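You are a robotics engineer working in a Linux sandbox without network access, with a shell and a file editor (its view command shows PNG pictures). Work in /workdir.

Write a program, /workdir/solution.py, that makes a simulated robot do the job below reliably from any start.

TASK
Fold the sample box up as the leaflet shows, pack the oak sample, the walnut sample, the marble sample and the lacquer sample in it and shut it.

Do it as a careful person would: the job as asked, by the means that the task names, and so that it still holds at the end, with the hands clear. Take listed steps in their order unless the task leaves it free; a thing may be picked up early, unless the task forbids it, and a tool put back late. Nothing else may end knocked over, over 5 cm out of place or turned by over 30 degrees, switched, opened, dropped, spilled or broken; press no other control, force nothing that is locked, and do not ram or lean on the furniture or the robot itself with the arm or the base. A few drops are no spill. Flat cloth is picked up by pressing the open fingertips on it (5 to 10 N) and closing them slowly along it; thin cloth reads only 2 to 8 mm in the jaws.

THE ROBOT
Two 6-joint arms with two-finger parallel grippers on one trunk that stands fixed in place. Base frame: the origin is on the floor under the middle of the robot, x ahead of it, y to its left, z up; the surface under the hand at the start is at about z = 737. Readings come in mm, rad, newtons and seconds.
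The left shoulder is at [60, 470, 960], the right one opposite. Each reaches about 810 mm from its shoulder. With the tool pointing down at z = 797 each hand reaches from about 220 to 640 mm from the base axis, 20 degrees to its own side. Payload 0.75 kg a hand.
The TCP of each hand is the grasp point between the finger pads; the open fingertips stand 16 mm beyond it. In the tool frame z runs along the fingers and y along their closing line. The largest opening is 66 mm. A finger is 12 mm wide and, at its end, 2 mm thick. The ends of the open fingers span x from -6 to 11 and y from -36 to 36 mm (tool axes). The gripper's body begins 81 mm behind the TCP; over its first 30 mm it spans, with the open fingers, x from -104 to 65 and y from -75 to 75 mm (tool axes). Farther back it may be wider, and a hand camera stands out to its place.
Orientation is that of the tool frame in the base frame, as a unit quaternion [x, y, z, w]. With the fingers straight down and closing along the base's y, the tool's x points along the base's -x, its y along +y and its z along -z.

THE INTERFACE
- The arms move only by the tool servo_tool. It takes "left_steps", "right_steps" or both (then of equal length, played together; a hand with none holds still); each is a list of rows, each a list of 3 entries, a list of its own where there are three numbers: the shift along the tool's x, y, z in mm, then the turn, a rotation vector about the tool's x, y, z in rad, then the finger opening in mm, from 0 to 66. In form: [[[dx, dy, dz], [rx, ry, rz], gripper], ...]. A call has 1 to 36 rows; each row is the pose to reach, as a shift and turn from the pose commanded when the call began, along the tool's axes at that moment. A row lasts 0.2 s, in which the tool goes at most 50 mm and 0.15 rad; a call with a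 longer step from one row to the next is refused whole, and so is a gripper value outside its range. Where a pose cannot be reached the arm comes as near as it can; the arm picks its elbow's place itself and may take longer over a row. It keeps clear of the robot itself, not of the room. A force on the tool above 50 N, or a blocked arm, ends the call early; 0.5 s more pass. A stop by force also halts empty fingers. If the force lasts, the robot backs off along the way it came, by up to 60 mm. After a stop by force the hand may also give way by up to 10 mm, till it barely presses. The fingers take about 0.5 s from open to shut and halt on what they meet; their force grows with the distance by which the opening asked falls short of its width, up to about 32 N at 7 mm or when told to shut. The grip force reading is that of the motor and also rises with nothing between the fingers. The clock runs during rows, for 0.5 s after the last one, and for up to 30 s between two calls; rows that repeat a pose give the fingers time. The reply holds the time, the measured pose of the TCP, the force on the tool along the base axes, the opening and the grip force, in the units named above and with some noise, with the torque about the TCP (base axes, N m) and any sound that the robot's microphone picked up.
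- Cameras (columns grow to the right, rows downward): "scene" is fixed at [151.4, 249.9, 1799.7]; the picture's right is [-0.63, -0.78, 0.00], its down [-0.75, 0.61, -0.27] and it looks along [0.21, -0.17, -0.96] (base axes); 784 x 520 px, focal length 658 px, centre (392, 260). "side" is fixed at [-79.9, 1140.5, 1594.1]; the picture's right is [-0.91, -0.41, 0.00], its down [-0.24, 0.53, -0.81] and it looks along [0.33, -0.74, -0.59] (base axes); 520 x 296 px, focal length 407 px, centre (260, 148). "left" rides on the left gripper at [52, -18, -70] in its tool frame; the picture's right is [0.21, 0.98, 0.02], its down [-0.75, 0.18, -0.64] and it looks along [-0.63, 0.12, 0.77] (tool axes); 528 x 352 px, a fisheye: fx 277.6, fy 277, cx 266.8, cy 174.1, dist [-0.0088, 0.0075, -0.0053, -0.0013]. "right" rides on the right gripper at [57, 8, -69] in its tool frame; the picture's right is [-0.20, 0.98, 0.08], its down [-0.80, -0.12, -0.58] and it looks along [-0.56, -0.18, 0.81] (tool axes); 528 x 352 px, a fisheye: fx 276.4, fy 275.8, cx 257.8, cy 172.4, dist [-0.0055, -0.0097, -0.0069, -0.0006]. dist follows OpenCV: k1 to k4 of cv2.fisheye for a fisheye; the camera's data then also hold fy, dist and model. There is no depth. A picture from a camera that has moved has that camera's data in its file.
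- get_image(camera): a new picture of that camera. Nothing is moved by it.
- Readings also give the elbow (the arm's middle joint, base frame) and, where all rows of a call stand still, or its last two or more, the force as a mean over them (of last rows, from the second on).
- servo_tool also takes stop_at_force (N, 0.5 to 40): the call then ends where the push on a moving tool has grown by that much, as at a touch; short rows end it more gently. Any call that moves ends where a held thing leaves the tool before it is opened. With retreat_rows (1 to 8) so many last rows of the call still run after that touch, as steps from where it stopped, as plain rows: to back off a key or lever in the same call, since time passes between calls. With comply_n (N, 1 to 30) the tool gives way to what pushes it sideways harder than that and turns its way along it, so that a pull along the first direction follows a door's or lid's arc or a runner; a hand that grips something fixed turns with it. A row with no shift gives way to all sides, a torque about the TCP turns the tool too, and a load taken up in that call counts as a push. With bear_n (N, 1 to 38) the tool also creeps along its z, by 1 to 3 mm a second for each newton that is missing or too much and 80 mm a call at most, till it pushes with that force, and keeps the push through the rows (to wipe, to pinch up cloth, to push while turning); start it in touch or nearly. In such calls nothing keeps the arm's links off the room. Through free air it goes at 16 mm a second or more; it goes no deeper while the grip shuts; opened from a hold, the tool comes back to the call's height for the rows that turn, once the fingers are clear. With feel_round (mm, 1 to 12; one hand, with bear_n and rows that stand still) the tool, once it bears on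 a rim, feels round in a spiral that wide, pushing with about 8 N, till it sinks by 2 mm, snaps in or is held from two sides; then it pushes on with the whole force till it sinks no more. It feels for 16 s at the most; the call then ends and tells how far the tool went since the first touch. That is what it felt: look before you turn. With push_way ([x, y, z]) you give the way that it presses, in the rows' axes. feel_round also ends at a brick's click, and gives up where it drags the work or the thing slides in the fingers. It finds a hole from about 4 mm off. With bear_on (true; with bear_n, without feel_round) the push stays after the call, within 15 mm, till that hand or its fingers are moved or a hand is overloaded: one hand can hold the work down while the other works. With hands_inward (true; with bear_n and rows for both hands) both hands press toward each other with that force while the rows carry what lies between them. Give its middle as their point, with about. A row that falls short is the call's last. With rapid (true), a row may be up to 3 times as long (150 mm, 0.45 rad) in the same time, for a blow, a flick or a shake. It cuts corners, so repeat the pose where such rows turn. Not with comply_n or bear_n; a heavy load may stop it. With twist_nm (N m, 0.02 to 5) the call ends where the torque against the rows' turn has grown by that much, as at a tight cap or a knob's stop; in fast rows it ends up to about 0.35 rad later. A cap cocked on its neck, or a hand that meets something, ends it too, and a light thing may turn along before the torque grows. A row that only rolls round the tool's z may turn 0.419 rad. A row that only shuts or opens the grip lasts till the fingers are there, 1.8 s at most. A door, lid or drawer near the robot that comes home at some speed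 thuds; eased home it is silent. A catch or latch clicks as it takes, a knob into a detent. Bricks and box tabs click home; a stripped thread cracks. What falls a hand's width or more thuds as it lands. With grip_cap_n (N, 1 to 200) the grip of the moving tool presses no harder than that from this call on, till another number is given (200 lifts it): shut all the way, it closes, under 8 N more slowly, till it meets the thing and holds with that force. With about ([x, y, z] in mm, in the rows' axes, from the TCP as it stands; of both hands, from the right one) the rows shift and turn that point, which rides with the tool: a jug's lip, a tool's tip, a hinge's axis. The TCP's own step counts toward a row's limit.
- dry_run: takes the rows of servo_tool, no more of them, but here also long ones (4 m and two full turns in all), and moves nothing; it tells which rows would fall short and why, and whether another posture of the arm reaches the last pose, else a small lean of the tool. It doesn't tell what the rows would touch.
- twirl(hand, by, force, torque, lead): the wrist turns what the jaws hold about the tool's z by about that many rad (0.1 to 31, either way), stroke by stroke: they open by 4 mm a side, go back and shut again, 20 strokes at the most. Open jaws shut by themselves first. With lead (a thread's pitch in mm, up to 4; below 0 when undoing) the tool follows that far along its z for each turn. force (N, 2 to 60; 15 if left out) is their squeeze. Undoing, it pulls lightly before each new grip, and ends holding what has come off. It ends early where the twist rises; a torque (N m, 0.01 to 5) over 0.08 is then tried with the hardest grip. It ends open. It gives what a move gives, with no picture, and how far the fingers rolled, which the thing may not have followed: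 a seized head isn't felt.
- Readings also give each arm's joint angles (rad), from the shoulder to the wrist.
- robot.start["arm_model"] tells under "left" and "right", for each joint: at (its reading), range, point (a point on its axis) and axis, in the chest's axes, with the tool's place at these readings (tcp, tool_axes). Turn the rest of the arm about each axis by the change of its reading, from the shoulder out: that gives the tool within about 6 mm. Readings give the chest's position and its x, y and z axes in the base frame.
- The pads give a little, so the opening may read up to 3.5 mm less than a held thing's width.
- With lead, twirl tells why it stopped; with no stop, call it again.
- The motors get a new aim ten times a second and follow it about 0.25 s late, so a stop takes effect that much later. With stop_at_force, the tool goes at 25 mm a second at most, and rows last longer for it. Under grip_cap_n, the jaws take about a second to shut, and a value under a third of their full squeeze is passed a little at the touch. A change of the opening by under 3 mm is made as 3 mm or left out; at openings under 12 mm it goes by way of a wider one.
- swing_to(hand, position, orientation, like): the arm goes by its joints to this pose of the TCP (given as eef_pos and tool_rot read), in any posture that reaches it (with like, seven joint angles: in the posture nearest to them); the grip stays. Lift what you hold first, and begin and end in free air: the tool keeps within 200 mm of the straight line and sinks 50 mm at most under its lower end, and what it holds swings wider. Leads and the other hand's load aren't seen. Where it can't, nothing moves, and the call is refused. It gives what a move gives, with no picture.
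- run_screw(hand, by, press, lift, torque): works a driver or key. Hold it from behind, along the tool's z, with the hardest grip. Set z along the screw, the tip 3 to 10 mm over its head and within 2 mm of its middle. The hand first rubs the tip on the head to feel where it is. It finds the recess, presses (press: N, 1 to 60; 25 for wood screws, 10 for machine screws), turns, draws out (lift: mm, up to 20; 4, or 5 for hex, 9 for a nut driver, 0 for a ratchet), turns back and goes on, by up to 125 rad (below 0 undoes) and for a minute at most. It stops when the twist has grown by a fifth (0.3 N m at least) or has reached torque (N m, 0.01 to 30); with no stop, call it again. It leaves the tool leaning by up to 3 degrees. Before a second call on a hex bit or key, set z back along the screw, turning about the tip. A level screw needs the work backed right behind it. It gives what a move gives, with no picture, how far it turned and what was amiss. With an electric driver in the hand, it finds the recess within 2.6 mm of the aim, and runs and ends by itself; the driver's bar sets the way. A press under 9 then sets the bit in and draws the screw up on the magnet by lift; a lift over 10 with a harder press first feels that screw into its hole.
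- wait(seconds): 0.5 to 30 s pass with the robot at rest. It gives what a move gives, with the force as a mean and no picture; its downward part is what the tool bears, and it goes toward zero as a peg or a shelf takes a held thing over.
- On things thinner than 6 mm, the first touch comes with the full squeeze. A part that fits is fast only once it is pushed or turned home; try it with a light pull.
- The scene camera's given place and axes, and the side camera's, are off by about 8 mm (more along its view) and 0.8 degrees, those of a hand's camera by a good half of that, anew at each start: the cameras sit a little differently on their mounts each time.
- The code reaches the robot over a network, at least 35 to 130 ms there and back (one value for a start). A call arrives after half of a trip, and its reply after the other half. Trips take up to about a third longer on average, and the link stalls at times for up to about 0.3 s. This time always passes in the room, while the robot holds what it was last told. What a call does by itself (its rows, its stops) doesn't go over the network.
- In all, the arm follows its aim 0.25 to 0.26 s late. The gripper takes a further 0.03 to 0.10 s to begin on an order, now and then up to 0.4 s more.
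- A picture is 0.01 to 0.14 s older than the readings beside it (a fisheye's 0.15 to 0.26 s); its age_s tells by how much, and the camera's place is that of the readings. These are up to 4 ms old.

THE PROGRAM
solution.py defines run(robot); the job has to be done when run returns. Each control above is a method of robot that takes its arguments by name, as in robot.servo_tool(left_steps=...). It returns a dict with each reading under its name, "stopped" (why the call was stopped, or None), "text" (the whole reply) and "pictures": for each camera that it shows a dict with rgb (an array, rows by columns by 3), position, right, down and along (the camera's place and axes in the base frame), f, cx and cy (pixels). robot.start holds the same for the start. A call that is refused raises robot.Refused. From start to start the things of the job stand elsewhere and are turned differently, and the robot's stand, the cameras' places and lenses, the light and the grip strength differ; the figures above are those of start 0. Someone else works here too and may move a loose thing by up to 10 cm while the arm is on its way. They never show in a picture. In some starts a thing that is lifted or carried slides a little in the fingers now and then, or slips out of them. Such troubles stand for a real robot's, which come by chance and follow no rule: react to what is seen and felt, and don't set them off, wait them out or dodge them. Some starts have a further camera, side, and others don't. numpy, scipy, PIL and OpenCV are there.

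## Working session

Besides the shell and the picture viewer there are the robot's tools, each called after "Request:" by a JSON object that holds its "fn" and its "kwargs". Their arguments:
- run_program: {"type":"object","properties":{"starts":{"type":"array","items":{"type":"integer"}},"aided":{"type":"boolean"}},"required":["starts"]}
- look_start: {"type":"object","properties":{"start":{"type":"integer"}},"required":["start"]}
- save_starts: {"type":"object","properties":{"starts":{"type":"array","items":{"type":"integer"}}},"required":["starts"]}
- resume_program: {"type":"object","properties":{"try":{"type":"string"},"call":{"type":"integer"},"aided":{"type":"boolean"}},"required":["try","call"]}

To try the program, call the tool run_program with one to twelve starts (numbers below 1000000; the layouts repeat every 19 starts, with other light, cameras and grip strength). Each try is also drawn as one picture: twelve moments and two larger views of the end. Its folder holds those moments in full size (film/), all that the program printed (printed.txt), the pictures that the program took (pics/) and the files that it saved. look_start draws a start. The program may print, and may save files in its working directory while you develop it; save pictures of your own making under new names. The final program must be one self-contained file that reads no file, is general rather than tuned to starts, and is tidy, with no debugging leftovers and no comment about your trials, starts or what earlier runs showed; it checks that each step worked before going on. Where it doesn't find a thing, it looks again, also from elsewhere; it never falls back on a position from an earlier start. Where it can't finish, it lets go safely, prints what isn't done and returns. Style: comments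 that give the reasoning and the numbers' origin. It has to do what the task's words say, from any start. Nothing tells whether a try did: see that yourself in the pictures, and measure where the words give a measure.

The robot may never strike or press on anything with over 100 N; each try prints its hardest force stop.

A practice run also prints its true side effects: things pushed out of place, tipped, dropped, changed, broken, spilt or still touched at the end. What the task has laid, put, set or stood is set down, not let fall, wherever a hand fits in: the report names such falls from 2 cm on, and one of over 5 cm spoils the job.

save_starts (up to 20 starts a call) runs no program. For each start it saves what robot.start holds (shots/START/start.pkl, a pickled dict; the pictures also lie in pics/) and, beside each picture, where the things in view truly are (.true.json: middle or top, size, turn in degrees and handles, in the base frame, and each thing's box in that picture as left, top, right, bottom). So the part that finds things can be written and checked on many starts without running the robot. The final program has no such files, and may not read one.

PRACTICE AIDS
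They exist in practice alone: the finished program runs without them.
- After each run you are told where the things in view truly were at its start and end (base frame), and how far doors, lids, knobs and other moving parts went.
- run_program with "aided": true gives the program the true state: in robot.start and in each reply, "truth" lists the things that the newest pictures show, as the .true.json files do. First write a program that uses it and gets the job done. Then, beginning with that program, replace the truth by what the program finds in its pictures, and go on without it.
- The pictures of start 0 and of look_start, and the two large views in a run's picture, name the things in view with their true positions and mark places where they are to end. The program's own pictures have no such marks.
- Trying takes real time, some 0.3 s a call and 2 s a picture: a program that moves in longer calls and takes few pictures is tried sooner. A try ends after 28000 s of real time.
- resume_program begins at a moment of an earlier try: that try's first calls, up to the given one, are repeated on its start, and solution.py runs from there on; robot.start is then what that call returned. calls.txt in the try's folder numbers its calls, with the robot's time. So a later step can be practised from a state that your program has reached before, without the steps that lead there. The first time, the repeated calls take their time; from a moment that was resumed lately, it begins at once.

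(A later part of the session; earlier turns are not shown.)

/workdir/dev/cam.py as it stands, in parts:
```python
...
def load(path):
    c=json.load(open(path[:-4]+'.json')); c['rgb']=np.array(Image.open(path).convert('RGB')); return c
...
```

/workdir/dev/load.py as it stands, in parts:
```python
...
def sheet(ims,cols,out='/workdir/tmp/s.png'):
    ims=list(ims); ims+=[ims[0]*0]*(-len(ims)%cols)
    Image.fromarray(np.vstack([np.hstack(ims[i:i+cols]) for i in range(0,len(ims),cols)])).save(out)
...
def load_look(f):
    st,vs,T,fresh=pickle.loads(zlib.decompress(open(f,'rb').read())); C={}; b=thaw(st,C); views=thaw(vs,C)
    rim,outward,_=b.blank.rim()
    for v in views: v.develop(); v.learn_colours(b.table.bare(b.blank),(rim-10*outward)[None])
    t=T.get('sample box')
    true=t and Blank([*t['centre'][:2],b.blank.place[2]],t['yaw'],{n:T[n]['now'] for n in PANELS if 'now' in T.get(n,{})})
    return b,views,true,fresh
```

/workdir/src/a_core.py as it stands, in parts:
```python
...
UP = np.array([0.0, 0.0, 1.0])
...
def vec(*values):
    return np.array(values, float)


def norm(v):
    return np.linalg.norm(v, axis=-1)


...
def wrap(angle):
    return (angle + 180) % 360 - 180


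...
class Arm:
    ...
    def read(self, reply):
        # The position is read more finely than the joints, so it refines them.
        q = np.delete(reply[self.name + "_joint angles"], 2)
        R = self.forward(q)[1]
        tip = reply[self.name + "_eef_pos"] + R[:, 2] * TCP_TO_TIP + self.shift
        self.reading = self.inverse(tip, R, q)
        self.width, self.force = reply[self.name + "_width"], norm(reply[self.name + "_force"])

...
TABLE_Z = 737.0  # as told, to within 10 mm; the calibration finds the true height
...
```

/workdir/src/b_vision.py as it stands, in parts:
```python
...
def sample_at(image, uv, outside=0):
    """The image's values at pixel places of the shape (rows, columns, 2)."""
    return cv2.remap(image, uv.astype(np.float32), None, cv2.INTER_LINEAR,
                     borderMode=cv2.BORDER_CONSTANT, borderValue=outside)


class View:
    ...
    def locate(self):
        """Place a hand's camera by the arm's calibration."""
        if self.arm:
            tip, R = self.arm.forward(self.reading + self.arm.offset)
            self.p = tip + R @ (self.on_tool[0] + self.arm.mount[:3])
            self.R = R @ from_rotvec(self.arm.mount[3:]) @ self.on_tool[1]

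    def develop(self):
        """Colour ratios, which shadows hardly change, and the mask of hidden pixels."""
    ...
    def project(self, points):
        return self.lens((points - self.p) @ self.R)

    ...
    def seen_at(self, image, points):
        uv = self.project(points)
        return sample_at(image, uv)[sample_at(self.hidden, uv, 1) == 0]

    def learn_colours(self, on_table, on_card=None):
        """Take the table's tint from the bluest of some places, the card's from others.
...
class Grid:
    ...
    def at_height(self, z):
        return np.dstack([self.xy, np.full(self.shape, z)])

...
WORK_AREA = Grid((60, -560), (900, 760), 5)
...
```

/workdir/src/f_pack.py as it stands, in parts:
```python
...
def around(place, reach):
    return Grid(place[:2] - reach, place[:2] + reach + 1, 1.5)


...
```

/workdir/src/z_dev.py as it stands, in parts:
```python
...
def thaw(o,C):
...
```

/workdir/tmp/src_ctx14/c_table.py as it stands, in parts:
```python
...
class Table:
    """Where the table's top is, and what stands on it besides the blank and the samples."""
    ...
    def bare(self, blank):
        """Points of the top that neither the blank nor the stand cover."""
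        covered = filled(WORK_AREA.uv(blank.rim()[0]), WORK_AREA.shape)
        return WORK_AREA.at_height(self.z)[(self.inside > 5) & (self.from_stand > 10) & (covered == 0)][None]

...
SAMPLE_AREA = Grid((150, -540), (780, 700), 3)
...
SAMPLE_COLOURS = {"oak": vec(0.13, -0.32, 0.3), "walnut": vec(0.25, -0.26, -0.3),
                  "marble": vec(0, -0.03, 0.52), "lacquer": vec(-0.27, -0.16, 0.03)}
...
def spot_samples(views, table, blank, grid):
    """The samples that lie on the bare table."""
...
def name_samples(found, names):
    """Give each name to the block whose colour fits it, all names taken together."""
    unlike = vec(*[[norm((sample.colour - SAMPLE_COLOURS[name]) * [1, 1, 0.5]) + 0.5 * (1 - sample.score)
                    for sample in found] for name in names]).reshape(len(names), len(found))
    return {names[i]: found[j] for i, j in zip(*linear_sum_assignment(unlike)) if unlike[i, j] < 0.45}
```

```bash
cd /workdir && cat src/f_pack.py
```

```text
# ---------------------------------------------------------------- making room and packing

# Where the box is worked on: first well within the left hand's reach, then within the
# right's (about 590 mm from a shoulder at this height). `borne` are the points of the box
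# frame that need the table under them there: where fingers press and where samples lie.
# `clear` outlines where fingers go low beside the blank: at the sides, then in front.
Place = namedtuple("Place", "x y yaw borne clear")
LEFT_PLACE = Place(404, 76, 0, mirrored([(40, -60), (95, 0), (95, 60), (10, 200)]), mirrored([(160, -70), (160, 70)]))
RIGHT_PLACE = Place(392, -35, 0, mirrored([(10, -140), (60, -60), (60, 87), (10, 300)]),
                    mirrored([(30, -300), (45, -180)]))
# The middle of the blank's area, and the area's mean distance from there.
DRAG_MIDDLE, DRAG_RADIUS = vec(0, 68, 0), 160


def take_stock(bench):
    """Find the blank, the table, the leaflet's stand and the samples."""
    for arm in bench.rig.arms:
        bench.rest(arm)
    views = [bench.picture()] + [bench.view_from(arm, vec(330, 250 * arm.side, 1170),
                                                 vec(420, 150 * arm.side, TABLE_Z)) for arm in bench.rig.arms]
    for view in views:
        view.learn_colours(WORK_AREA.at_height(TABLE_Z))
    search_blank(views, bench.blank, range(-180, 180, 4))
    # Views from different heights and rolls tell the joints' errors apart.
    views = bench.survey([(250, 330, 0), (70, 380, -80), (-100, 330, -130),
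                          (-280, 380, 0), (-100, 300, 80), (70, 280, 130)])
    scene = bench.picture()
    if place_fixed_camera(scene, bench.blank):
        bench.scene_camera = scene.p, scene.R
        scene.develop()
        views.append(scene)
    bench.table = Table(views, bench.blank)
    bench.rig.obstacles = bench.table.obstacles
    found = spot_samples(views, bench.table, bench.blank, SAMPLE_AREA)
    bench.samples = name_samples(found, list(SAMPLE_COLOURS))
    for name in SAMPLE_COLOURS:
        if name not in bench.samples:
            search_sample(bench, name)


def view_over(bench, place, height, roll=0):
    """A picture from straight over a place; the right hand takes it unless the left is much nearer."""
    arm = min(bench.rig.arms, key=lambda arm: norm(arm.shoulder - place) + 50 * arm.side)
    if bench.holder:
        bench.let_go()
    bench.rest(bench.rig.other(arm))
    return bench.view_from(arm, place + UP * height, place, roll)


def around(place, reach):
    return Grid(place[:2] - reach, place[:2] + reach + 1, 1.5)


def search_sample(bench, name):
    """Look for a sample all over the table, with more pictures each time, and then on the card."""
    def finds():
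        for arm in bench.rig.arms:
            bench.rest(arm)
        views = []
        for y in (None, -300, -50, 150, 400):
            views.append(bench.picture() if y is None else view_over(bench, vec(430, y, TABLE_Z), 390))
            yield spot_samples(views, bench.table, bench.blank, SAMPLE_AREA)
        for place in bench.blank.to_base([(0, y, 0) for y in (0, -70, 200)]):
            yield spot_on_card(view_over(bench, place, 250), bench.blank, around(place, 150))

    for found in finds():
        found = name_samples([sample for sample in found if not any(norm(sample.p - other.p) < 30
                                                                    for other in bench.packed.values())],
                             [other for other in SAMPLE_COLOURS if other not in bench.packed])
        if name in found:
            bench.samples.update(found)
            return
    raise Setback(f"the {name} sample was not found")


def respot(bench, name, view):
    """Update a sample from a close view; tells how far it lay from where it was thought."""
    old = bench.samples[name].p
    found = (spot_samples([view], bench.table, bench.blank, around(old, 75))
             + spot_on_card(view, bench.blank, around(old, 75)))
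    found = [sample for sample in found if norm(sample.p - old) < 35]
    if not found:
        DEV.log("respot failed", name, found)  # DEV
        return np.inf
    bench.samples[name] = found[0]
    DEV.sample(name, found[0], old)  # DEV
    return norm(found[0].p - old)


def sight_sample(bench, name):
    """See exactly where a sample lies now, since it may have been moved."""
    for roll in (0, 60, -60):
        if respot(bench, name, view_over(bench, bench.samples[name].p, 230, roll)) < np.inf:
            return
        search_sample(bench, name)
    raise Setback(f"the {name} sample was not recognised from close by")


def working_place(bench, wanted):
    """The blank as near to a wanted place as the table and the leaflet's stand allow."""
    table, z = bench.table, bench.blank.place[2]
    borne, clear = (np.pad(points, [(0, 0), (0, 1)]) for points in (wanted.borne, wanted.clear))
    changes = sorted(product(range(-16, 81, 8), range(-24, 161, 8), range(-12, 45, 4)),
                     key=lambda change: norm(vec(*change) * [1.3 if change[0] > 0 else 3, 1, 2.5]))
    for change in changes:
        x, y, yaw = np.add(wanted[:3], change)
        blank = Blank((x, y, z), yaw)
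        if all(table.read(distances, blank.to_base(points)).min() >= least for distances, points, least in (
                (table.inside, borne, 8), (table.from_stand, RIM, 25), (table.from_stand, clear, 50))):
            return blank
    raise GiveUp("the table has no room for the blank within reach of both hands")


def pushes(bench, goal):
    """Pushes on the blank's edge, those that bring it nearest to `goal` first.

    A thing that drags on the table goes along the push and turns by the push's moment
    about its middle. If it is also pressed where it is pushed, it goes without turning,
    and the push may slant much more. Each push is a rim point's index, whether it
    presses, and the blank's places on its way.
    """
    blank, table = bench.blank, bench.table
    rim, outward, _ = blank.rim()
    outline, samples = blank.to_box(rim[::3]), sample_balls(bench.samples.values())
    beside = table.read(distance_map(filled(WORK_AREA.uv(rim), WORK_AREA.shape)), rim + 14 * outward)
    raised = rim[:, 2] > blank.place[2] + CARD
    from_raised = cdist((rim + 7 * outward)[:, :2], rim[raised, :2]).min(axis=1, initial=np.inf)
    straight = norm(sum(np.roll(outward, k, axis=0) for k in (-1, 0, 1))) > 2.9

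    def room(place):
        points = place.to_base(outline)
        return min(table.read(table.from_stand, points).min(), gap(np.pad(points, [(0, 0), (0, 1)]), samples),
                   table.read(table.inside, place.to_base(DRAG_MIDDLE)) - 70)

    def astray(place):
        # The edge toward the robot is the hardest to get at, so x counts most.
        off = (goal.to_base(DRAG_MIDDLE) - place.to_base(DRAG_MIDDLE)) * [2.5, 1, 0]
        return np.hypot(norm(off), np.radians(wrap(goal.yaw - place.yaw)) * DRAG_RADIUS)

    def finger_room(place, index):
        tip = place.to_base(RIM[index] + 8 * RIM_NORMAL[index])
        return min(table.read(table.inside, tip) - 8, tip[0] - PLATFORM_X - 30)

    found, least_room = [], min(room(blank), 6)
    for index in np.flatnonzero(straight & (beside > 9) & (from_raised > 22))[::2]:
        for pressed, slant in [*product([False], (0, 14, -14)), *product([True], range(-60, 61, 15))]:
            motion = -rot_z(slant) @ RIM_NORMAL[index]
            if not pressed:
                motion = motion + np.cross(RIM[index] - DRAG_MIDDLE, motion) * UP / DRAG_RADIUS
            places, step = [blank], motion / norm(motion) * np.clip(astray(blank) / 9, 3, 15)
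            while len(places) < 11 and finger_room(blank, index) > 0:
                place = places[-1].slid(step * [1, 1, 0], np.degrees(step[2] / DRAG_RADIUS), DRAG_MIDDLE)
                if astray(place) > astray(places[-1]) or finger_room(place, index) < 0 or room(place) < least_room:
                    break
                places.append(place)
            gain = astray(blank) - astray(places[-1])
            if gain > 2:
                found.append((gain * (1 - abs(slant) / 300), index, pressed, places))
    return [entry[1:] for entry in sorted(found, key=lambda entry: -entry[0])]


def push_blank(bench, goal, jammed):
    """Push the blank toward `goal` with a finger's pad; tells whether any useful push was within reach.

    Pressing alone would not do: the fingers may grip card no better than the table does.
    `jammed` collects the points of the rim where a push got stuck.
    """
    rig = bench.rig
    for index, pressed, places in pushes(bench, goal):
        if any(norm(RIM[index] - point) < 40 for point in jammed):
            continue

        def make(lean, flip):
            def at(place, off, z):
                edge, outward = RIM[index] * [1, 1, 0] + UP * z, RIM_NORMAL[index]
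                if pressed:  # one tip on the card carries the other 1 mm over the table
                    return place.touch(edge + outward * (off - 22) + UP * CARD, bearing(outward), lean, -5, flip, 22, -1)
                return place.touch(edge + outward * off, bearing(outward), lean, -8, flip, OPEN, 1)

            return [at(places[0], 7, 10), at(places[0], 7, 0), *[at(place, 3 * pressed, 0) for place in places]]

        ways = [way for arm in rig.arms for way in rig.ways(
            arm, make, product((0, 15, -15, 30, -30, 42, -42), FLIPS), lambda lean, flip: 0.3 * abs(lean),
            bench.things() - [0, 0, 0, 8]) if not arm.digs_in(way.q, way.poses[3].p - way.poses[2].p)]
        if ways:
            way = bench.alone("push the blank", ways)
            bench.reach(way, UP * 60)
            (bench.drag if pressed else bench.skim)(way.arm, way.poses[1:])
            DEV.state(bench, f"pushed {pressed} {RIM[index][:2].round()} to {places[-1].place[:2].round()} {places[-1].yaw:.0f}", way.arm)  # DEV
            misses = [norm(pose.p - way.arm.pose.p) for pose in way.poses[2:]]
            reached = places[np.argmin(misses)]
            if misses[-1] > 10:
                jammed.append(RIM[index])
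                DEV.log("JAMMED", misses[-1])  # DEV
            bench.blank.place, bench.blank.yaw = reached.place, reached.yaw
            bench.leave(way.arm, UP * 70)
            bench.look(way.arm, 70)
            return True
    return False


def haul_box(bench, goal):
    """Draw the box to `goal` by a side wall; tells whether one stood within reach."""
    blank, rig = bench.blank, bench.rig

    def make(side, y, lean, flip):
        outward = PANELS[side].outward
        return [place.folded(blank.angle).pinch(side, 126 * cos_sin(outward) + (0, y), outward, lean, flip, 30)
                for place in (blank, goal)]

    options = list(product([side for side in SIDES if blank.angle[side] > 65], (0, 40, -40), LEANS, FLIPS))
    ways = [way for arm in rig.arms for way in rig.ways(
        arm, make, options, lambda side, y, lean, flip: 0.05 * abs(y) + 0.3 * abs(lean), bench.things() - [0, 0, 0, 8])]
    if ways:
        way = bench.alone("draw the box along", ways)
        arm, (start, end) = way.arm, [opened(pose, 0) for pose in way.poses]
        bench.reach(way, UP * 45)
        rig.move(arm, [start], dwell=3, touching=True, grip_cap_n=200)
        # Lifted a little, the wall cannot press the floor on the table.
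        rig.move(arm, [shifted(start, 3 * UP), shifted(end, 3 * UP), end], step=8, turn=0.05, touching=True)
        DEV.state(bench, "pushed by haul", arm)  # DEV
        rig.move(arm, way.poses[1:], dwell=3, touching=True)
        blank.place, blank.yaw = goal.place, goal.yaw
        bench.leave(arm, UP * 45)
        bench.look(arm, 70)
    return bool(ways)


def slide_box(bench, wanted, leeway):
    """Bring the box to a working place, unless it is within `leeway` mm of it."""
    blank, goal, jammed = bench.blank, working_place(bench, wanted), []

    def astray():
        return max(norm(goal.place - blank.place), 3 * abs(wrap(goal.yaw - blank.yaw)))

    for count in range(10):
        if astray() < (8 + count if count else leeway):
            break
        DEV.log("goal", goal.place, goal.yaw)  # DEV
        clear_samples(bench, [wanted, RIGHT_PLACE])
        if not (haul_box(bench, goal) or push_blank(bench, goal, jammed)):
            break
    if astray() > 30:
        raise Setback("the blank does not get to its place")


def clear_samples(bench, stops):
    """Put aside the samples that lie where the blank will pass or the hands will work."""
    grid, places = WORK_AREA, [working_place(bench, stop) for stop in stops]
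    rims = [place.folded(bench.blank.angle).rim()[0] for place in [bench.blank, *places]]
    swept = sum(filled(grid.uv(rim), grid.shape) for ends in zip(rims, rims[1:]) for rim in np.linspace(*ends, 12))
    for stop, place in zip(stops, places):
        cv2.fillConvexPoly(swept, grid.uv(place.to_base([(x, y, 0) for x, y in stop.clear])).astype(np.int32), 1)
    free = distance_map(swept)
    for name in sorted(bench.samples, key=lambda name: bench.samples[name].p[1]):
        # At first each gets a wide berth; later it is moved only if the blank would run into it.
        if bench.table.read(free, sample_balls([bench.samples[name]])).min() < (7 if name in bench.put_aside else 26):
            sight_sample(bench, name)
            # The raised lid will be in the left hand's way, so the right hand's places go first.
            bring(bench, name, lambda: (spare_places(bench, name, free, [bench.rig.right])
                                        or spare_places(bench, name, free, [bench.rig.left])))
        bench.put_aside.add(name)


def spare_places(bench, name, free, arms):
    """Places for a sample that all `arms` reach, the handiest first; `free` maps the room there is."""
    table, sample = bench.table, bench.samples[name]
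    others = sample_balls([other for other in bench.samples.values() if other is not sample])
    places = []
    for p in WORK_AREA.at_height(table.z)[::2, ::2][((free > 28) & (table.inside > 36)
                                                     & (table.from_stand > 65))[::2, ::2]]:
        far = max(norm((arm.shoulder - p)[:2]) for arm in arms)
        if p[0] > PLATFORM_X + 60 and 250 < far < 695:
            # Lengthwise toward the shoulder, a leaning hand can take it from farther off.
            place = sample._replace(p=p, yaw=bearing(sum(arm.shoulder - p for arm in arms)) + 90)
            jaws = np.column_stack([sample_points(place, [(-36, 0, 5), (36, 0, 5)]), (12, 12)])
            room = gap(np.vstack([sample_balls([place]), jaws]), others)
            cramped = max(36 - table.read(free, sample_balls([place])).min(), 0)
            if room > 8 and cramped < 18:
                places.append((0.1 * norm(p - sample.p) + 0.5 * max(far - 560, 0)
                               + 0.3 * max(p[1], 0) - min(room, 16) + 0.3 * cramped ** 2, place))
    return [place for _, place in sorted(places, key=lambda entry: entry[0])[:120:4]]


def carry_ways(bench, name, goal):
    """Ways to take a sample by its long sides and to put it down at `goal`."""
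    blank, start, walls = bench.blank, bench.samples[name], bench.blank.balls()
    others = [other for other in (*bench.samples.values(), *bench.packed.values()) if other is not start]

    def make(lean, tilt, flip, half_turns):
        def at(p, part, width):
            yaw = start.yaw + part * (wrap(2 * (goal.yaw - start.yaw)) / 2 + 180 * half_turns)
            return Blank(p, yaw).touch(UP * (2 + OPEN / 2 * np.radians(abs(tilt))), 0, lean, tilt, flip, width)

        return [at(start.p + UP * 35, 0, OPEN), at(start.p, 0, OPEN),
                *[at(p, part, start.size[0]) for p, part in zip(places, parts)], at(goal.p, 1, start.size[0] + 6)]

    # It goes straight or else round the raised lid, and is turned on the last stretch.
    behind = min(blank.to_box(start.p)[1], 330)
    for detour in [[]] + [blank.to_base([(x, behind, 0), (x, 40, 0)]) for x in (-165, 165) if behind > 60]:
        corners = [start.p, *detour, goal.p]
        stretches = [np.linspace(a, b, int(norm(b - a) / 30) + 4) for a, b in zip(corners, corners[1:])]
        places = np.vstack(stretches)
        parts = np.r_[np.zeros(len(places) - len(stretches[-1])), np.linspace(0, 1, len(stretches[-1]))]
        # It is carried low, just over the other samples, and higher only to clear the walls.
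        near_wall = cdist(places[:, :2], walls[walls[:, 2] < start.p[2] + 55, :2]).min(axis=1, initial=np.inf) < 70
        places[:, 2] = start.p[2] + np.where(near_wall, 62, 30)
        if gap(np.column_stack([places + UP * 42, np.full(len(places), 45)]), walls) > 0:
            ways = [way for arm in bench.rig.arms for way in bench.rig.ways(
                arm, make, product((0, 12, -12, 24, -24, 36, -36), (0, 10, -10), FLIPS, (0, 1, -1)),
                lambda lean, tilt, flip, half_turns: 0.25 * abs(lean) + 1.5 * abs(tilt) + 2 * abs(half_turns),
                np.vstack([walls, sample_balls(others)]) - [0, 0, 0, 6])]
            if ways:
                return ways
    return []


def carry(bench, name, goal, ways):
    rig = bench.rig
    way = bench.alone(f"carry the {name} sample", ways)
    arm = way.arm
    bench.reach(way, UP * 30)
    if respot(bench, name, bench.picture(arm)) > 15:
        raise Setback(f"the {name} sample has moved")
    ways = [other for other in carry_ways(bench, name, goal)
            if other.arm is arm and abs(other.q - way.q).max() < 0.5]
    _, down, *carried, put = rig.best(ways, f"take the {name} sample").poses
    rig.move(arm, [shifted(down, UP * 26)], step=15)
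    rig.settle(arm)
    # Far out, the calibration may be 6 mm off in height, so the hand feels for the table.
    rig.move(arm, [down], step=6, touching=True)
    arm.push = -7 * UP
    rig.move(arm, [shifted(down, -3 * UP)], dwell=1)
    DEV.state(bench, "down", arm)  # DEV
    arm.push, rise = np.zeros(3), arm.pose.p[2] + 2 - down.p[2]
    if rise > 10:
        raise Setback(f"a finger came down on the {name} sample")
    down = shifted(down, UP * rise)
    rig.move(arm, [down], touching=True)
    rig.move(arm, [opened(down, 33)], dwell=4, touching=True, grip_cap_n=200)
    put = shifted(put, put.R[:, 0] * ((arm.pose.p - down.p) @ down.R[:, 0]))
    DEV.state(bench, "gripped", arm)  # DEV
    width = arm.width
    if not 38 < width < 56:
        raise Setback(f"the {name} sample was not gripped")
    try:
        for stretch in (carried[:1], carried[1:], carried[-1:], [put]):
            rig.move(arm, [opened(pose, 0) for pose in stretch], step=12, touching=stretch[0] is put)
            if arm.width < width - 10:
                raise Setback(f"the {name} sample slipped out of the fingers")
    except Setback:
        if arm.width >= width - 10:  # still held, so it goes back to where it lay
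            rig.move(arm, [opened(carried[0]._replace(p=vec(*carried[0].p[:2], arm.goal.p[2])), 0),
                           opened(down, 0)], step=12, touching=True)
        raise
    DEV.state(bench, "put", arm)  # DEV
    rig.move(arm, [opened(put, width + 9)], dwell=3, touching=True)
    bench.samples[name] = goal
    bench.leave(arm, UP * 65)
    DEV.sample(name, goal, goal.p)  # DEV


def carry_to_any(bench, name, goals):
    """Carry a sample to the first goal that a hand can take it to; tells whether there was one."""
    for goal in goals:
        ways = carry_ways(bench, name, goal)
        if ways:
            carry(bench, name, goal, ways)
            return True
    return False


def bring(bench, name, goals):
    """Carry a sample to one of `goals()`.

    If no hand can, it is put where the nearer hand gets a better hold of it, and if that
    does not help, it is passed to the other hand.
    """
    free = distance_map(filled(WORK_AREA.uv(bench.blank.rim()[0]), WORK_AREA.shape))
    near, far = sorted(bench.rig.arms, key=lambda arm: norm(arm.shoulder - bench.samples[name].p))
    for arms in ([near], [near, far], [far], []):
        if carry_to_any(bench, name, goals()):
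            return
        if arms and not carry_to_any(bench, name, spare_places(bench, name, free, arms)) and arms == [near]:
            turn_sample(bench, name, near)
        sight_sample(bench, name)
    raise Setback(f"no hand can carry the {name} sample")


def turn_sample(bench, name, arm):
    """Turn a sample that lies too far off to be gripped.

    A hand reaches far only if it leans, which it can do along the sample's length. So
    the sample's near corner is pushed round till its end points at the shoulder.
    """
    rig, sample = bench.rig, bench.samples[name]
    corner = np.sign((arm.shoulder - sample.p) @ rot_z(sample.yaw))

    def make(lean, flip):
        return [Blank(sample.p, sample.yaw).touch(corner * (17, y, z), 90, lean, 0, flip, 0)
                for y, z in ((48, 30), (48, 5), (0, 5))]

    others = sample_balls([other for other in bench.samples.values() if other is not sample])
    way = bench.alone(f"turn the {name} sample", rig.ways(
        arm, make, product((0, 20, -20, 35, -35, 50, -50), FLIPS), lambda lean, flip: 0.2 * abs(lean),
        np.vstack([bench.blank.balls(), others - [0, 0, 0, 8]])))
    bench.reach(way, UP * 30)
    rig.move(arm, way.poses[1:], step=6, touching=True)
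    bench.samples[name] = sample._replace(yaw=sample.yaw - 55 * corner[0] * corner[1])
    bench.leave(arm, UP * 60)


def pack(bench, name):
    """Put a sample on the box's floor, clear of where the flap and the wings come down."""
    blank = bench.blank

    def slots():
        places = [blank.to_base((x, y, CARD)) for y in (37, -36) for x in (33, -33)]
        return [bench.samples[name]._replace(p=p, yaw=blank.yaw) for p in places
                if all(norm(p - other.p) > 40 for other in bench.packed.values())]

    def stowed():
        sight_sample(bench, name)
        sample = bench.samples[name]
        return (any(norm(sample.p - slot.p) < 12 for slot in slots())
                and abs(wrap(2 * (sample.yaw - blank.yaw))) < 30)

    if not stowed():
        bring(bench, name, slots)
        if not stowed():
            raise Setback(f"the {name} sample does not lie in its place in the box")
    bench.packed[name] = bench.samples.pop(name)
```

```bash
cd /workdir && sed -n 1,135p src/b_vision.py; cat dev/load.py
```

```text
# ---------------------------------------------------------------- pictures

def sample_at(image, uv, outside=0):
    """The image's values at pixel places of the shape (rows, columns, 2)."""
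    return cv2.remap(image, uv.astype(np.float32), None, cv2.INTER_LINEAR,
                     borderMode=cv2.BORDER_CONSTANT, borderValue=outside)


class View:
    """A picture, the place of its camera, and which pixels the robot itself hides."""

    def __init__(self, picture, rig, arm=None):
        self.arm = arm
        self.rgb = np.asarray(picture["rgb"])
        self.focal = vec(picture["f"], picture.get("fy", picture["f"]))
        self.centre = vec(picture["cx"], picture["cy"]) - 0.5  # to pixel middles
        self.fisheye = list(picture["dist"]) if picture.get("model") == "fisheye" else None
        self.p = vec(*picture["position"])
        self.R = from_rotvec(to_rotvec(vec(picture["right"], picture["down"], picture["along"]).T))
        self.robot_balls = np.vstack([other.balls(other.q, other.width)
                                      for other in rig.arms if other is not arm])
        if arm:
            self.reading, self.width = arm.reading, arm.width
            tip, R = arm.forward(arm.reading)
            self.on_tool = R.T @ (self.p - tip + arm.shift), R.T @ self.R
        self.locate()
        self.develop()

    def locate(self):
        """Place a hand's camera by the arm's calibration."""
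        if self.arm:
            tip, R = self.arm.forward(self.reading + self.arm.offset)
            self.p = tip + R @ (self.on_tool[0] + self.arm.mount[:3])
            self.R = R @ from_rotvec(self.arm.mount[3:]) @ self.on_tool[1]

    def develop(self):
        """Colour ratios, which shadows hardly change, and the mask of hidden pixels."""
        smooth = cv2.GaussianBlur(self.rgb.astype(np.float32), (0, 0), 0.7)
        logs = np.log(smooth + 6)
        self.light = logs.mean(axis=2)
        self.tint = logs[..., ::2] - logs[..., 1:2]  # red and blue against green
        self.red_less_blue = smooth[..., 0] - smooth[..., 2]
        rows, columns = self.light.shape
        pixels = np.dstack(np.meshgrid(np.arange(0.5, columns, 2), np.arange(0.5, rows, 2)))
        rays = self.rays(pixels)
        to_balls = self.robot_balls[:, :3] - self.p
        tangent = np.sqrt(np.maximum(norm(to_balls) ** 2 - (self.robot_balls[:, 3] + 6) ** 2, 0))
        hidden = (rays @ to_balls.T > tangent).any(axis=2)
        for z in (PLATFORM_LOW, PLATFORM_HIGH):
            x = self.p[0] + rays[..., 0] * (z - self.p[2]) / np.minimum(rays[..., 2], -1e-3)
            hidden |= (x < PLATFORM_X + 6) & (self.p[2] > z)
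        if self.fisheye:
            hidden |= norm((pixels - self.centre) / self.focal) > 1.05  # the lens's dark rim
        self.hidden = cv2.resize(hidden.astype(np.float32), (columns, rows))
        self.over_table = np.ones_like(self.hidden)  # till the table has been found
        if self.arm:
            self.hide_fingers()

    def hide_fingers(self):
        tip, R = self.arm.forward(self.reading + self.arm.offset)
        for k in (1, -1):
            rings = []
            for height in np.r_[-4, 0:100:6]:
                across = np.interp(height, [0, 55, 70, 95], [6, 22, 31, 25]) + 4
                thick = np.interp(height, [0, 45, 70], [2, 20, 25]) + 4
                ring = vec(*[(x, k * (self.width / 2 + y), -height)
                             for x in (-across, 0, across) for y in (-3, thick / 2, thick)])
                rings.append(self.project(tip + ring @ R.T))
            for pair in zip(rings, rings[1:]):
                cv2.fillConvexPoly(self.hidden, cv2.convexHull(np.vstack(pair).astype(np.int32)), 1)

    def stretch(self, angle):
        """The fisheye's distortion factor at an angle off its axis."""
        return np.polyval([*self.fisheye[::-1], 1], np.minimum(angle, 1.3) ** 2)

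    def lens(self, points):
        if self.fisheye:
            off_axis = np.hypot(points[..., 0], points[..., 1]) + 1e-9
            angle = np.arctan2(off_axis, points[..., 2])
            scale = angle * self.stretch(angle) / off_axis
        else:
            scale = 1 / np.maximum(points[..., 2], 1)
        return self.centre + self.focal * points[..., :2] * scale[..., None]

    def project(self, points):
        return self.lens((points - self.p) @ self.R)

    def rays(self, uv):
        flat = (uv - self.centre) / self.focal
        size = norm(flat)[..., None] + 1e-9
        angle = size / self.stretch(size / self.stretch(size)) if self.fisheye else np.arctan(size)
        return np.concatenate([flat / size * np.sin(angle), np.cos(angle)], -1) @ self.R.T

    def seen_at(self, image, points):
        uv = self.project(points)
        return sample_at(image, uv)[sample_at(self.hidden, uv, 1) == 0]

    def learn_colours(self, on_table, on_card=None):
        """Take the table's tint from the bluest of some places, the card's from others.

        `warmth` is then 0 on the table, 1 on card and about 0.4 on grey things.
        """
        red_less_blue = np.float32([1, -1])
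        tints, lights = (self.seen_at(image, on_table) for image in (self.tint, self.light))
        if len(tints) < 100:
            self.hidden[:], tints, lights = 1, self.tint[0], self.light[0]
        blue = tints @ red_less_blue < np.percentile(tints @ red_less_blue, 6) + 0.15
        tint = np.median(tints[blue], axis=0)
        self.colour = np.dstack([self.tint, self.light - np.percentile(lights[blue], 85)])
        # Things differ from the table in tint or, like white marble, are far lighter.
        unlike = np.maximum(norm(self.tint - tint) / max(0.55 * norm(tint), 0.09),
                            self.colour[..., 2] / 0.25)
        self.thing = np.float32(np.interp(unlike, [0.75, 1.25], [-1, 1]))
        warmth = (self.tint - tint) @ red_less_blue
        card = [] if on_card is None else self.seen_at(warmth, on_card)
        self.warmth = warmth / (max(float(np.percentile(card, 60)), 0.4) if len(card) > 20 else 0.65)
        # Overexposed card is white, while the table still keeps a little of its blue.
        glare = np.float32(np.interp(self.rgb.max(axis=2), [235, 250], [0, 1]))
        if len(card) > 20 and self.seen_at(glare, on_card).mean() > 0.1:
            self.warmth += glare * (np.clip(1 + self.red_less_blue / 22, 0, 1) - self.warmth)
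        self.card = np.float32(np.interp(self.warmth, [0.15, 0.35, 0.55, 0.8], [-1, 0, 0, 1])
                               * (self.hidden == 0))


# ---------------------------------------------------------------- the blank

# The blank as measured in calibrated pictures of it. Each panel has the panel it
# hangs on, the bearing in which it leaves its crease, the crease's distance from the
# origin along that bearing, and its outline in the flat blank.
Panel = namedtuple("Panel", "parent outward crease outline")
CARD = 3.0  # thickness; the creases lie halfway through it


import glob,json,pickle,sys,time
for _f in sorted(glob.glob('/workdir/src/*.py')): exec(compile(open(_f).read(),_f,'exec'))
from PIL import Image
np.set_printoptions(precision=2,suppress=True,linewidth=220)
DEV.f=sys.stdout
class Fake:
    Refused=KeyError
    def __init__(s,n):
        s.start=pickle.load(open(f'/workdir/shots/{n}/start.pkl','rb')); s.T={}
        for f in glob.glob(f'/workdir/shots/{n}/pics/*.true.json'):
            for t in json.load(open(f))['things']: s.T[t['name']]=t
def sheet(ims,cols,out='/workdir/tmp/s.png'):
    ims=list(ims); ims+=[ims[0]*0]*(-len(ims)%cols)
    Image.fromarray(np.vstack([np.hstack(ims[i:i+cols]) for i in range(0,len(ims),cols)])).save(out)
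def replay(d):
    rec,T=pickle.load(open(d+'/rec.pkl','rb'))
    class R: start=rec[0]
    rig=Rig(R); V0=[View(p,rig,getattr(rig,k,None)) for k,p in rec[0]['pictures'].items()]; M={v.arm.name:v.on_tool for v in V0 if v.arm}; V=[]
    def home(a): a.reading=a.posture(Pose(vec(290,330*a.side,960),hand_axes(90),66))
    for r in rec[1:]:
        (k,p),=r['pictures'].items(); [home(a) for a in rig.arms]; a=getattr(rig,k,None)
        if a:
            Rt=from_rotvec(to_rotvec(vec(p['right'],p['down'],p['along']).T))@M[k][1].T; a.reading=a.posture(Pose(p['position']-Rt@M[k][0],Rt,66))
        V.append(View(p,rig,a))
    for v in V0: v.learn_colours(WORK_AREA.at_height(737))
    b=Blank([0,0,737],0); search_blank(V0,b)
    for v in V0+V: v.learn_colours(WORK_AREA.at_height(737),b.to_base(np.mgrid[-80:80:10,-170:300:10,3:4].T[0]))
    return rig,V0,V,T,b
def overlay(v,b,e=None):
    im=v.rgb.copy(); im[v.hidden>0]=im[v.hidden>0]//2+[60,0,0]
    for u in v.project(b.rim()[0]): cv2.circle(im,tuple(np.round(np.clip(u,-999,999)).astype(int).tolist()),0,(255,0,255),-1)
    for u in (e or find_edges(v,b,4)).uv: cv2.circle(im,tuple(np.round(u).astype(int).tolist()),1,(0,255,0),-1)
    return im
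def load_look(f):
    st,vs,T,fresh=pickle.loads(zlib.decompress(open(f,'rb').read())); C={}; b=thaw(st,C); views=thaw(vs,C)
    rim,outward,_=b.blank.rim()
    for v in views: v.develop(); v.learn_colours(b.table.bare(b.blank),(rim-10*outward)[None])
    t=T.get('sample box')
    true=t and Blank([*t['centre'][:2],b.blank.place[2]],t['yaw'],{n:T[n]['now'] for n in PANELS if 'now' in T.get(n,{})})
    return b,views,true,fresh
```

```bash
cd /workdir && ls -d runs/*start37* && ls runs/118_start37 | head -30 && ls runs/118_start37/pics | head -40 && df -h . | tail -1 && sed -n 1,130p src/d_bench.py
```

```text
runs/118_start37
calls.txt
film
film.png
front.pkz
joints.txt
log.txt
look_0110.pkz
look_0127.pkz
look_0146.pkz
look_0169.pkz
look_0175.pkz
look_0181.pkz
look_0227.pkz
look_0239.pkz
look_0258.pkz
look_0279.pkz
look_0291.pkz
look_0309.pkz
look_0320.pkz
look_0335.pkz
look_0352.pkz
look_0365.pkz
look_0397.pkz
look_0411.pkz
look_0421.pkz
look_0433.pkz
look_0453.pkz
look_0462.pkz
look_0516.pkz
look_0541.pkz
000_left.json
000_left.png
000_right.json
000_right.png
000_scene.json
000_scene.png
000_side.json
000_side.png
006_scene.json
006_scene.png
008_left.json
008_left.png
011_right.json
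011_right.png
015_left.json
015_left.png
017_left.json
017_left.png
020_left.json
020_left.png
022_left.json
022_left.png
025_left.json
025_left.png
027_left.json
027_left.png
031_right.json
031_right.png
034_right.json
034_right.png
036_right.json
036_right.png
039_right.json
039_right.png
041_right.json
041_right.png
044_right.json
044_right.png
061_scene.json
061_scene.png
/dev/vda        252G  6.6G   75G   9% /


# ---------------------------------------------------------------- looking and reaching

FLIPS = (1, -1)
CAMERA_ON_HAND = vec(52, 0, -84)  # from the fingertips, near enough for aiming it


def view_pose(arm, eye, target, roll):
    """Pose of a hand whose camera is at `eye` and sees `target` beyond the fingertips."""
    line = eye - target
    R = (tipped(bearing(line), np.degrees(np.arccos(line[2] / norm(line))))
         @ hand_axes(bearing(arm.shoulder - target) - 90 + roll) @ rot_y(20))
    return Pose(eye - R @ CAMERA_ON_HAND, R, OPEN)


class Bench:
    """What is known of the things on the table, and the moves that all steps share."""

    def __init__(self, robot):
        self.rig = Rig(robot)
        self.blank = Blank((0, 0, TABLE_Z), 0)
        self.table = None
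        self.samples, self.packed, self.put_aside = {}, {}, set()
        self.sightings, self.touches = [], []  # of the blank, for the calibration
        self.scene_camera = None  # its corrected place and axes
        self.unsure = {}  # creases worked on since the last look, with their largest angles
        self.last_unsure, self.last_look = {}, (self.rig.left, 0)
        self.holder = None  # the arm that holds the box down
        self.setbacks = 0  # in the present step

    def things(self):
        return np.vstack([self.blank.balls(), sample_balls(self.samples.values())])

    def picture(self, arm=None):
        camera = arm.name if arm else "scene"
        view = View(self.rig.call("get_image", camera=camera)["pictures"][camera], self.rig, arm)
        if not arm and self.scene_camera:
            view.p, view.R = self.scene_camera
            view.develop()
        rim, outward, _ = self.blank.rim()
        view.learn_colours(self.table.bare(self.blank) if self.table else WORK_AREA.at_height(TABLE_Z),
                           (rim - 10 * outward)[None])
        return view

    def view_from(self, arm, eye, target, roll=0):
        """A picture from as near to `eye` as the arm gets."""
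        def make(nearer, higher, turn):
            place = eye + level(bearing(arm.shoulder - eye)) * (too_far + nearer) + UP * higher
            return [view_pose(arm, place, target, roll + turn)]

        too_far = max(norm((eye - arm.shoulder)[:2]) - 620, 0)
        way = self.rig.best(self.rig.ways(
            arm, make, product((0, 30, 60, 100, 150, 210), (0, 60, 120), (0, 40, -40, 80, -80)),
            lambda nearer, higher, turn: 0.1 * (nearer + higher) + 0.05 * abs(turn), self.things()), "look")
        self.rig.travel(arm, way.poses[0], way.q, self.things())
        return self.picture(arm)

    def survey(self, stations):
        """Picture and touch the blank with both hands, and calibrate the arms on it."""
        rig, blank, views = self.rig, self.blank.folded({}), []
        for arm in rig.arms:
            self.rest(rig.other(arm))
            for y, height, roll in stations:
                views.append(self.view_from(arm, blank.to_base((0, y, height)), blank.to_base((0, y, 0)), roll))
        if not self.table:
            search_blank(views, blank, range(-180, 180, 4))
        sightings = self.sightings + [(view, blank) for view in views]
        matched, due = calibrate(rig, sightings, self.touches, (40, 30, 20, 10, 5, 3))
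        DEV.log("survey", matched, due, DEV.off(blank))  # DEV
        if matched < max(500, 0.7 * due):
            raise Setback("the blank was not recognised")
        self.sightings = sightings
        self.blank.place, self.blank.yaw, rig.table_z = blank.place.copy(), blank.yaw, blank.place[2]
        for arm in rig.arms[::-1]:
            self.touch_card(arm)
        self.rest(arm)
        calibrate(rig, sightings, self.touches, (5, 3, 3))
        DEV.log("survey", DEV.off(blank), [round(a.forward(r + a.offset)[0][2] - 6 * abs(a.forward(r + a.offset)[1][2, 0]) - blank.place[2] - CARD, 1) for a, r in self.touches])  # DEV
        DEV.save("sightings", (freeze(self), freeze([v for v, _ in self.sightings]), [(id(k), freeze(k)) for _, k in self.sightings], DEV.truth))  # DEV
        self.blank.place, self.blank.yaw, rig.table_z = blank.place.copy(), blank.yaw, blank.place[2]
        for arm in rig.arms:
            q = arm.posture(Pose(vec(400, 0, 780), hand_axes(0), OPEN))  # where the hands meet
            arm.drift = (arm.balls(q - arm.offset, OPEN) - arm.balls(q, OPEN))[:, :3].mean(axis=0) - arm.shift
        for view in views:
            view.develop()
        return views

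    def touch_card(self, arm):
        """Pictures leave the fingertips' height some 4 mm in doubt; a touch settles that."""
        def make(y, lean, flip):
            point = vec(0, y, CARD)
            closing = bearing(self.blank.to_box(arm.shoulder) - point) - 90
            return [self.blank.touch(point + UP * z, closing, lean, 0, flip, 0) for z in (15, -2)]

        ways = self.rig.ways(arm, make, product((-140, -110, -40, 40, 110, 200), (0, 15, 30), FLIPS),
                             lambda y, lean, flip: 0.5 * lean + 0.02 * abs(y), self.things())
        if ways:
            way = self.alone("touch the card", ways)
            self.reach(way, UP * 60)
            arm.push = -10 * UP
            self.rig.move(arm, way.poses[1:], step=4, dwell=1)
            self.touches.append((arm, arm.reading))
            DEV.state(self, "touch", arm)  # DEV
            self.leave(arm, UP * 80)

    def expect(self, angles):
        """Note where creases should come to rest; the next look measures them."""
        for panel, angle in angles.items():
            self.unsure[panel] = max(angle + 25, self.blank.angle[panel] + 10, self.unsure.get(panel, 0))
        self.blank.angle.update(angles)

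    def look(self, arm, y, z=20, spread=80, height=240, overview=False):
        """Measure the box from two places over a point on its middle line."""
        self.last_look = arm, y, z, spread, height
        eyes = [self.blank.to_base((x, y + aside * arm.side, z + height))
                for x, aside in ((-spread, -30), (spread, 70))]
        eyes.sort(key=lambda eye: norm(eye - arm.goal.p))
        views = [self.view_from(arm, eye, self.blank.to_base((0, y, z))) for eye in eyes]
        if overview:
            views += [self.view_from(arm, self.blank.to_base((x, 70, 300)), self.blank.to_base((0, 120, 0)))
                      for x in (70, -70)]
        DEV.before(self, views)  # DEV
        found = self.blank.folded({})
        share = track(views, found, self.unsure, self.table)
        guesses = []
        if share < 0.88:  # it may have been shifted
            guesses = [self.blank.slid(level(angle) * 28, 0, UP) for angle in range(0, 360, 60)]
        if share < 0.65:
            guesses.append(self.blank.folded({}))
```

```bash
cd /workdir && cat > dev/glare_s.py <<'E'
exec(open('/workdir/dev/load.py').read())
ims=[]
for f in sorted(glob.glob('runs/118_start37/look_*.pkz'))[::3]:
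    st,vs,T,fresh=pickle.loads(zlib.decompress(open(f,'rb').read()))
    b,views,true,fresh=load_look(f)
    for v in views:
        if not v.arm or v.arm.name!='left': continue
        for n in SAMPLE_COLOURS:
            t=T.get(n+' sample')
            if not t: continue
            p=vec(*t['centre'][:2],b.table.z); uv=v.project((p+UP*18)[None,None])
            if sample_at(v.hidden,uv,1)[0,0]>0 or norm(p-v.p)>380: continue
            fo=[s for s in spot_samples([v],b.table,b.blank,around(p,75)) if norm(s.p-p)<35]
            print(f[-8:-4],n,round(norm(p-v.p)),[( (s.p-p)[:2].round(), round(wrap(2*(s.yaw-t['yaw']))/2), round(float(s.score),2), s.colour.round(2), list(name_samples([s],list(SAMPLE_COLOURS)))) for s in fo], sample_at(v.rgb,uv)[0,0])
            if len(ims)<4 and not any(i is v.rgb for i in ims): ims.append(v.rgb)
sheet(ims,2)
E
python3 dev/glare_s.py
```

```text
Traceback (most recent call last):
  File "/workdir/dev/glare_s.py", line 16, in <module>
    sheet(ims,2)
    ~~~~~^^^^^^^
  File "<string>", line 13, in sheet
IndexError: list index out of range
```

```bash
cd /workdir && grep -n "sample" runs/118_start37/log.txt | head -12; sed -i 's/\[::3\]//; s/norm(p-v.p)>380/norm(p-v.p)>480/; s/^sheet/ims and sheet/' dev/glare_s.py && python3 dev/glare_s.py | head -30
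```

```text
1:#0 ===== 0 find the blank and the samples t=0
10:#50   sample walnut [ 505.5 -229.5] moved 2 0.97 err [-1.5  4.5] 1
11:#50 plan carry the walnut sample right (0, 0, 1, 0) 48 48
12:#55   sample walnut [ 505.5 -226.5] moved 3 0.96 err [-1.5  7.5] 1
16:#67   sample walnut [ 540. -250.] moved 0 0.97 err [4. 6.] 1
17:#69   sample oak [ 381. -177.] moved 0 0.95 err [-3.  5.] 1
18:#69 plan carry the oak sample right (0, 0, 1, 0) 48 48
19:#74   sample oak [ 385.5 -178.5] moved 5 0.95 err [1.5 3.5] 1
23:#88   sample oak [ 380. -390.] moved 0 0.95 err [3. 4.] 0
164:#589 ===== 14 pack the oak sample t=1412
165:#593   sample oak [ 375.5 -391.5] moved 5 0.96 err [-1.5  2.5] 0
166:#593 plan carry the oak sample right (12, 0, 1, 0) 8 8
0227 walnut 453 [(array([ 8., 10.]), -86, 0.71, array([ 0.23, -0.11, -0.21], dtype=float32), ['walnut'])] [227 176 158]
0279 walnut 453 [(array([ 8., 12.]), -86, 0.66, array([ 0.18, -0.09, -0.16], dtype=float32), ['walnut'])] [241 185 164]
```

```bash
cd /workdir && cat > dev/glare_t.py <<'E'
exec(open('/workdir/dev/load.py').read())
ims=[]
for d in ['118_start37','122_start41','122_start47']:
    st,vs,ks,T=pickle.loads(zlib.decompress(open(f'runs/{d}/sightings.pkz','rb').read())); C={}; b=thaw(st,C); V=thaw(vs,C); K=[thaw(k,C) for _,k in ks]
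    for side in('left','right'):
        L=[]
        for v,k in list(zip(V,K))[:12]:
            if v.arm.name==side:
                v.develop(); L.append(np.median(v.seen_at(v.rgb,b.table.bare(k)),axis=0))
        print(d,side,np.median(L,axis=0))
    if d=='118_start37': ims=[V[i].rgb for i in(2,3,8,9)]
sheet(ims,2)
E
python3 dev/glare_t.py
```

```text
118_start37 left [216.  252.5 254. ]
118_start37 right [ 83.  103.5 123. ]
122_start41 left [ 85.5 107.5 118. ]
122_start41 right [ 85.5 105.  121. ]
122_start47 left [ 88.5 106.  113. ]
122_start47 right [ 92.  119.5 142. ]
```

View /workdir/tmp/s.png

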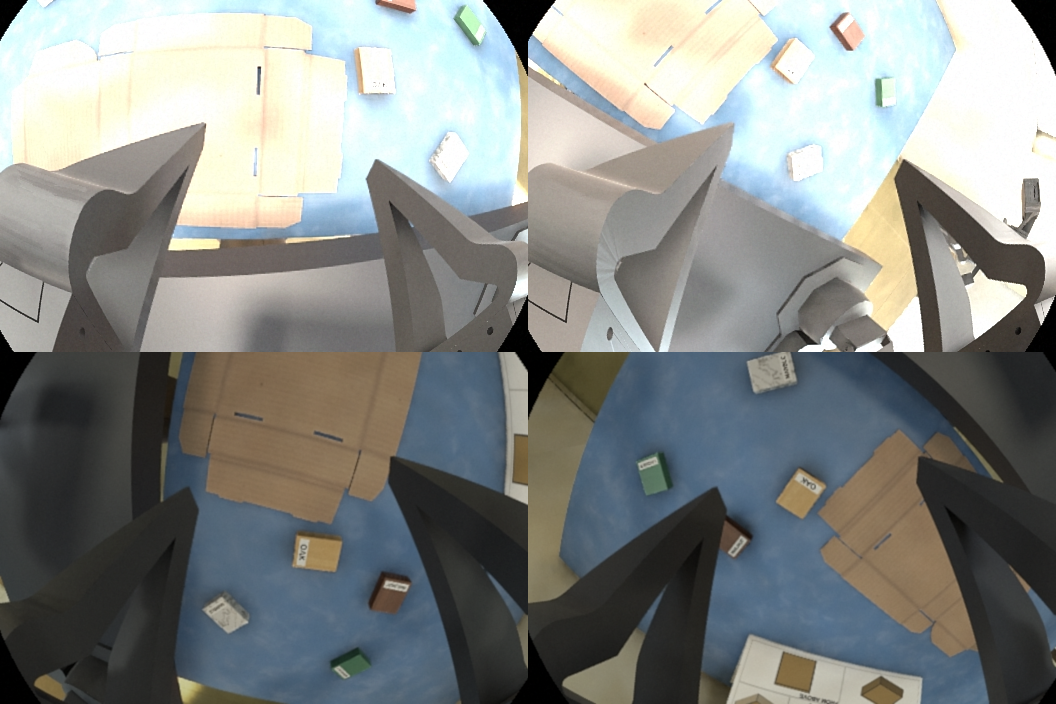

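```bash
cd /workdir && cat > dev/glare_t.py <<'E'
exec(open('/workdir/dev/load.py').read())
for d in ['118_start37','122_start41','122_start47','122_start42']:
  for gain in (1,2.3):
    st,vs,ks,T=pickle.loads(zlib.decompress(open(f'runs/{d}/sightings.pkz','rb').read())); C={}; b=thaw(st,C); V=thaw(vs,C)[:12]; k=thaw(ks[0][1],C)
    T=pickle.loads(zlib.decompress(open(f'runs/{d}/state_1.pkz','rb').read()))[3]
    rim,outward,_=k.rim()
    for v in V:
        if v.arm.name=='right': v.rgb=np.uint8(np.clip(v.rgb*float(gain),0,255))
        v.locate(); v.develop(); v.learn_colours(WORK_AREA.at_height(TABLE_Z),(rim-10*outward)[None])
    tb=Table(V,k)
    fo=spot_samples(V,tb,k,SAMPLE_AREA); N=name_samples(fo,list(SAMPLE_COLOURS))
    print(d,gain,'inside',(tb.inside>0).sum(),'stand',(tb.from_stand==0).sum(),len(fo),{n:(round(norm(s.p[:2]-T[n+' sample']['centre'][:2])),round(float(s.score),2)) for n,s in N.items()})
    for v in V[8:11]:
        v.learn_colours(b.table.bare(k),(rim-10*outward)[None]); out=[]
        for n in SAMPLE_COLOURS:
            t=T[n+' sample']; p=vec(*t['centre'][:2],b.table.z); uv=v.project((p+UP*18)[None,None])
            if sample_at(v.hidden,uv,1)[0,0]>0 or norm(p-v.p)>430: continue
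            fo=[s for s in spot_samples([v],b.table,k,around(p,75)) if norm(s.p-p)<35]
            out.append((n,[(round(norm(s.p-p)),round(wrap(2*(s.yaw-t['yaw']))/2),round(float(s.score),2)) for s in fo]))
        if gain>1: print('   ',out)
E
python3 dev/glare_t.py
```

```text
118_start37 1 inside 33110 stand 4798 5 {'oak': (4, 0.85), 'walnut': (7, 0.86), 'marble': (876, 0.57), 'lacquer': (4, 0.78)}
118_start37 2.3 inside 27972 stand 2708 4 {'oak': (4, 0.84), 'walnut': (7, 0.85), 'marble': (3, 0.84), 'lacquer': (4, 0.8)}
    [('oak', [(3, 1, 0.96)]), ('walnut', [(3, 1, 0.75)])]
    [('oak', [(3, 1, 0.95)]), ('marble', [(3, 1, 0.88)])]
    []
122_start41 1 inside 29874 stand 3891 4 {'oak': (3, 0.92), 'walnut': (2, 0.91), 'marble': (4, 0.91), 'lacquer': (2, 0.94)}
122_start41 2.3 inside 29779 stand 3849 4 {'oak': (3, 0.92), 'walnut': (2, 0.9), 'marble': (4, 0.9), 'lacquer': (2, 0.92)}
    [('walnut', [(2, 0, 0.95)]), ('marble', [(2, 3, 0.85)]), ('lacquer', [(2, 1, 0.94)])]
    [('walnut', [(2, 0, 0.95)]), ('marble', [(3, -1, 0.92)]), ('lacquer', [(3, 1, 0.96)])]
    [('walnut', [(2, 0, 0.95)]), ('lacquer', [(2, 1, 0.95)])]
122_start47 1 inside 30124 stand 3312 4 {'oak': (1, 0.9), 'walnut': (2, 0.89), 'marble': (1, 0.93), 'lacquer': (0, 0.93)}
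122_start47 2.3 inside 30083 stand 3417 3 {'walnut': (2, 0.81), 'marble': (1, 0.85), 'lacquer': (176, 0.78)}
    [('marble', [(11, -19, 0.6)]), ('lacquer', [])]
    [('marble', [(2, 1, 0.81)]), ('lacquer', [(2, -3, 0.87)])]
    [('oak', [(4, 2, 0.65)]), ('lacquer', [(12, 85, 0.56)])]
122_start42 1 inside 31675 stand 4255 4 {'oak': (1, 0.91), 'walnut': (3, 0.92), 'marble': (1, 0.93), 'lacquer': (2, 0.85)}
122_start42 2.3 inside 31234 stand 1610 2 {'oak': (164, 0.62), 'marble': (156, 0.83)}
    [('walnut', [(12, -89, 0.71)])]
    [('walnut', [(2, 3, 0.83)]), ('marble', [(2, 0, 0.75)]), ('lacquer', [(5, -1, 0.72)])]
    [('walnut', [(14, -89, 0.68)])]
```

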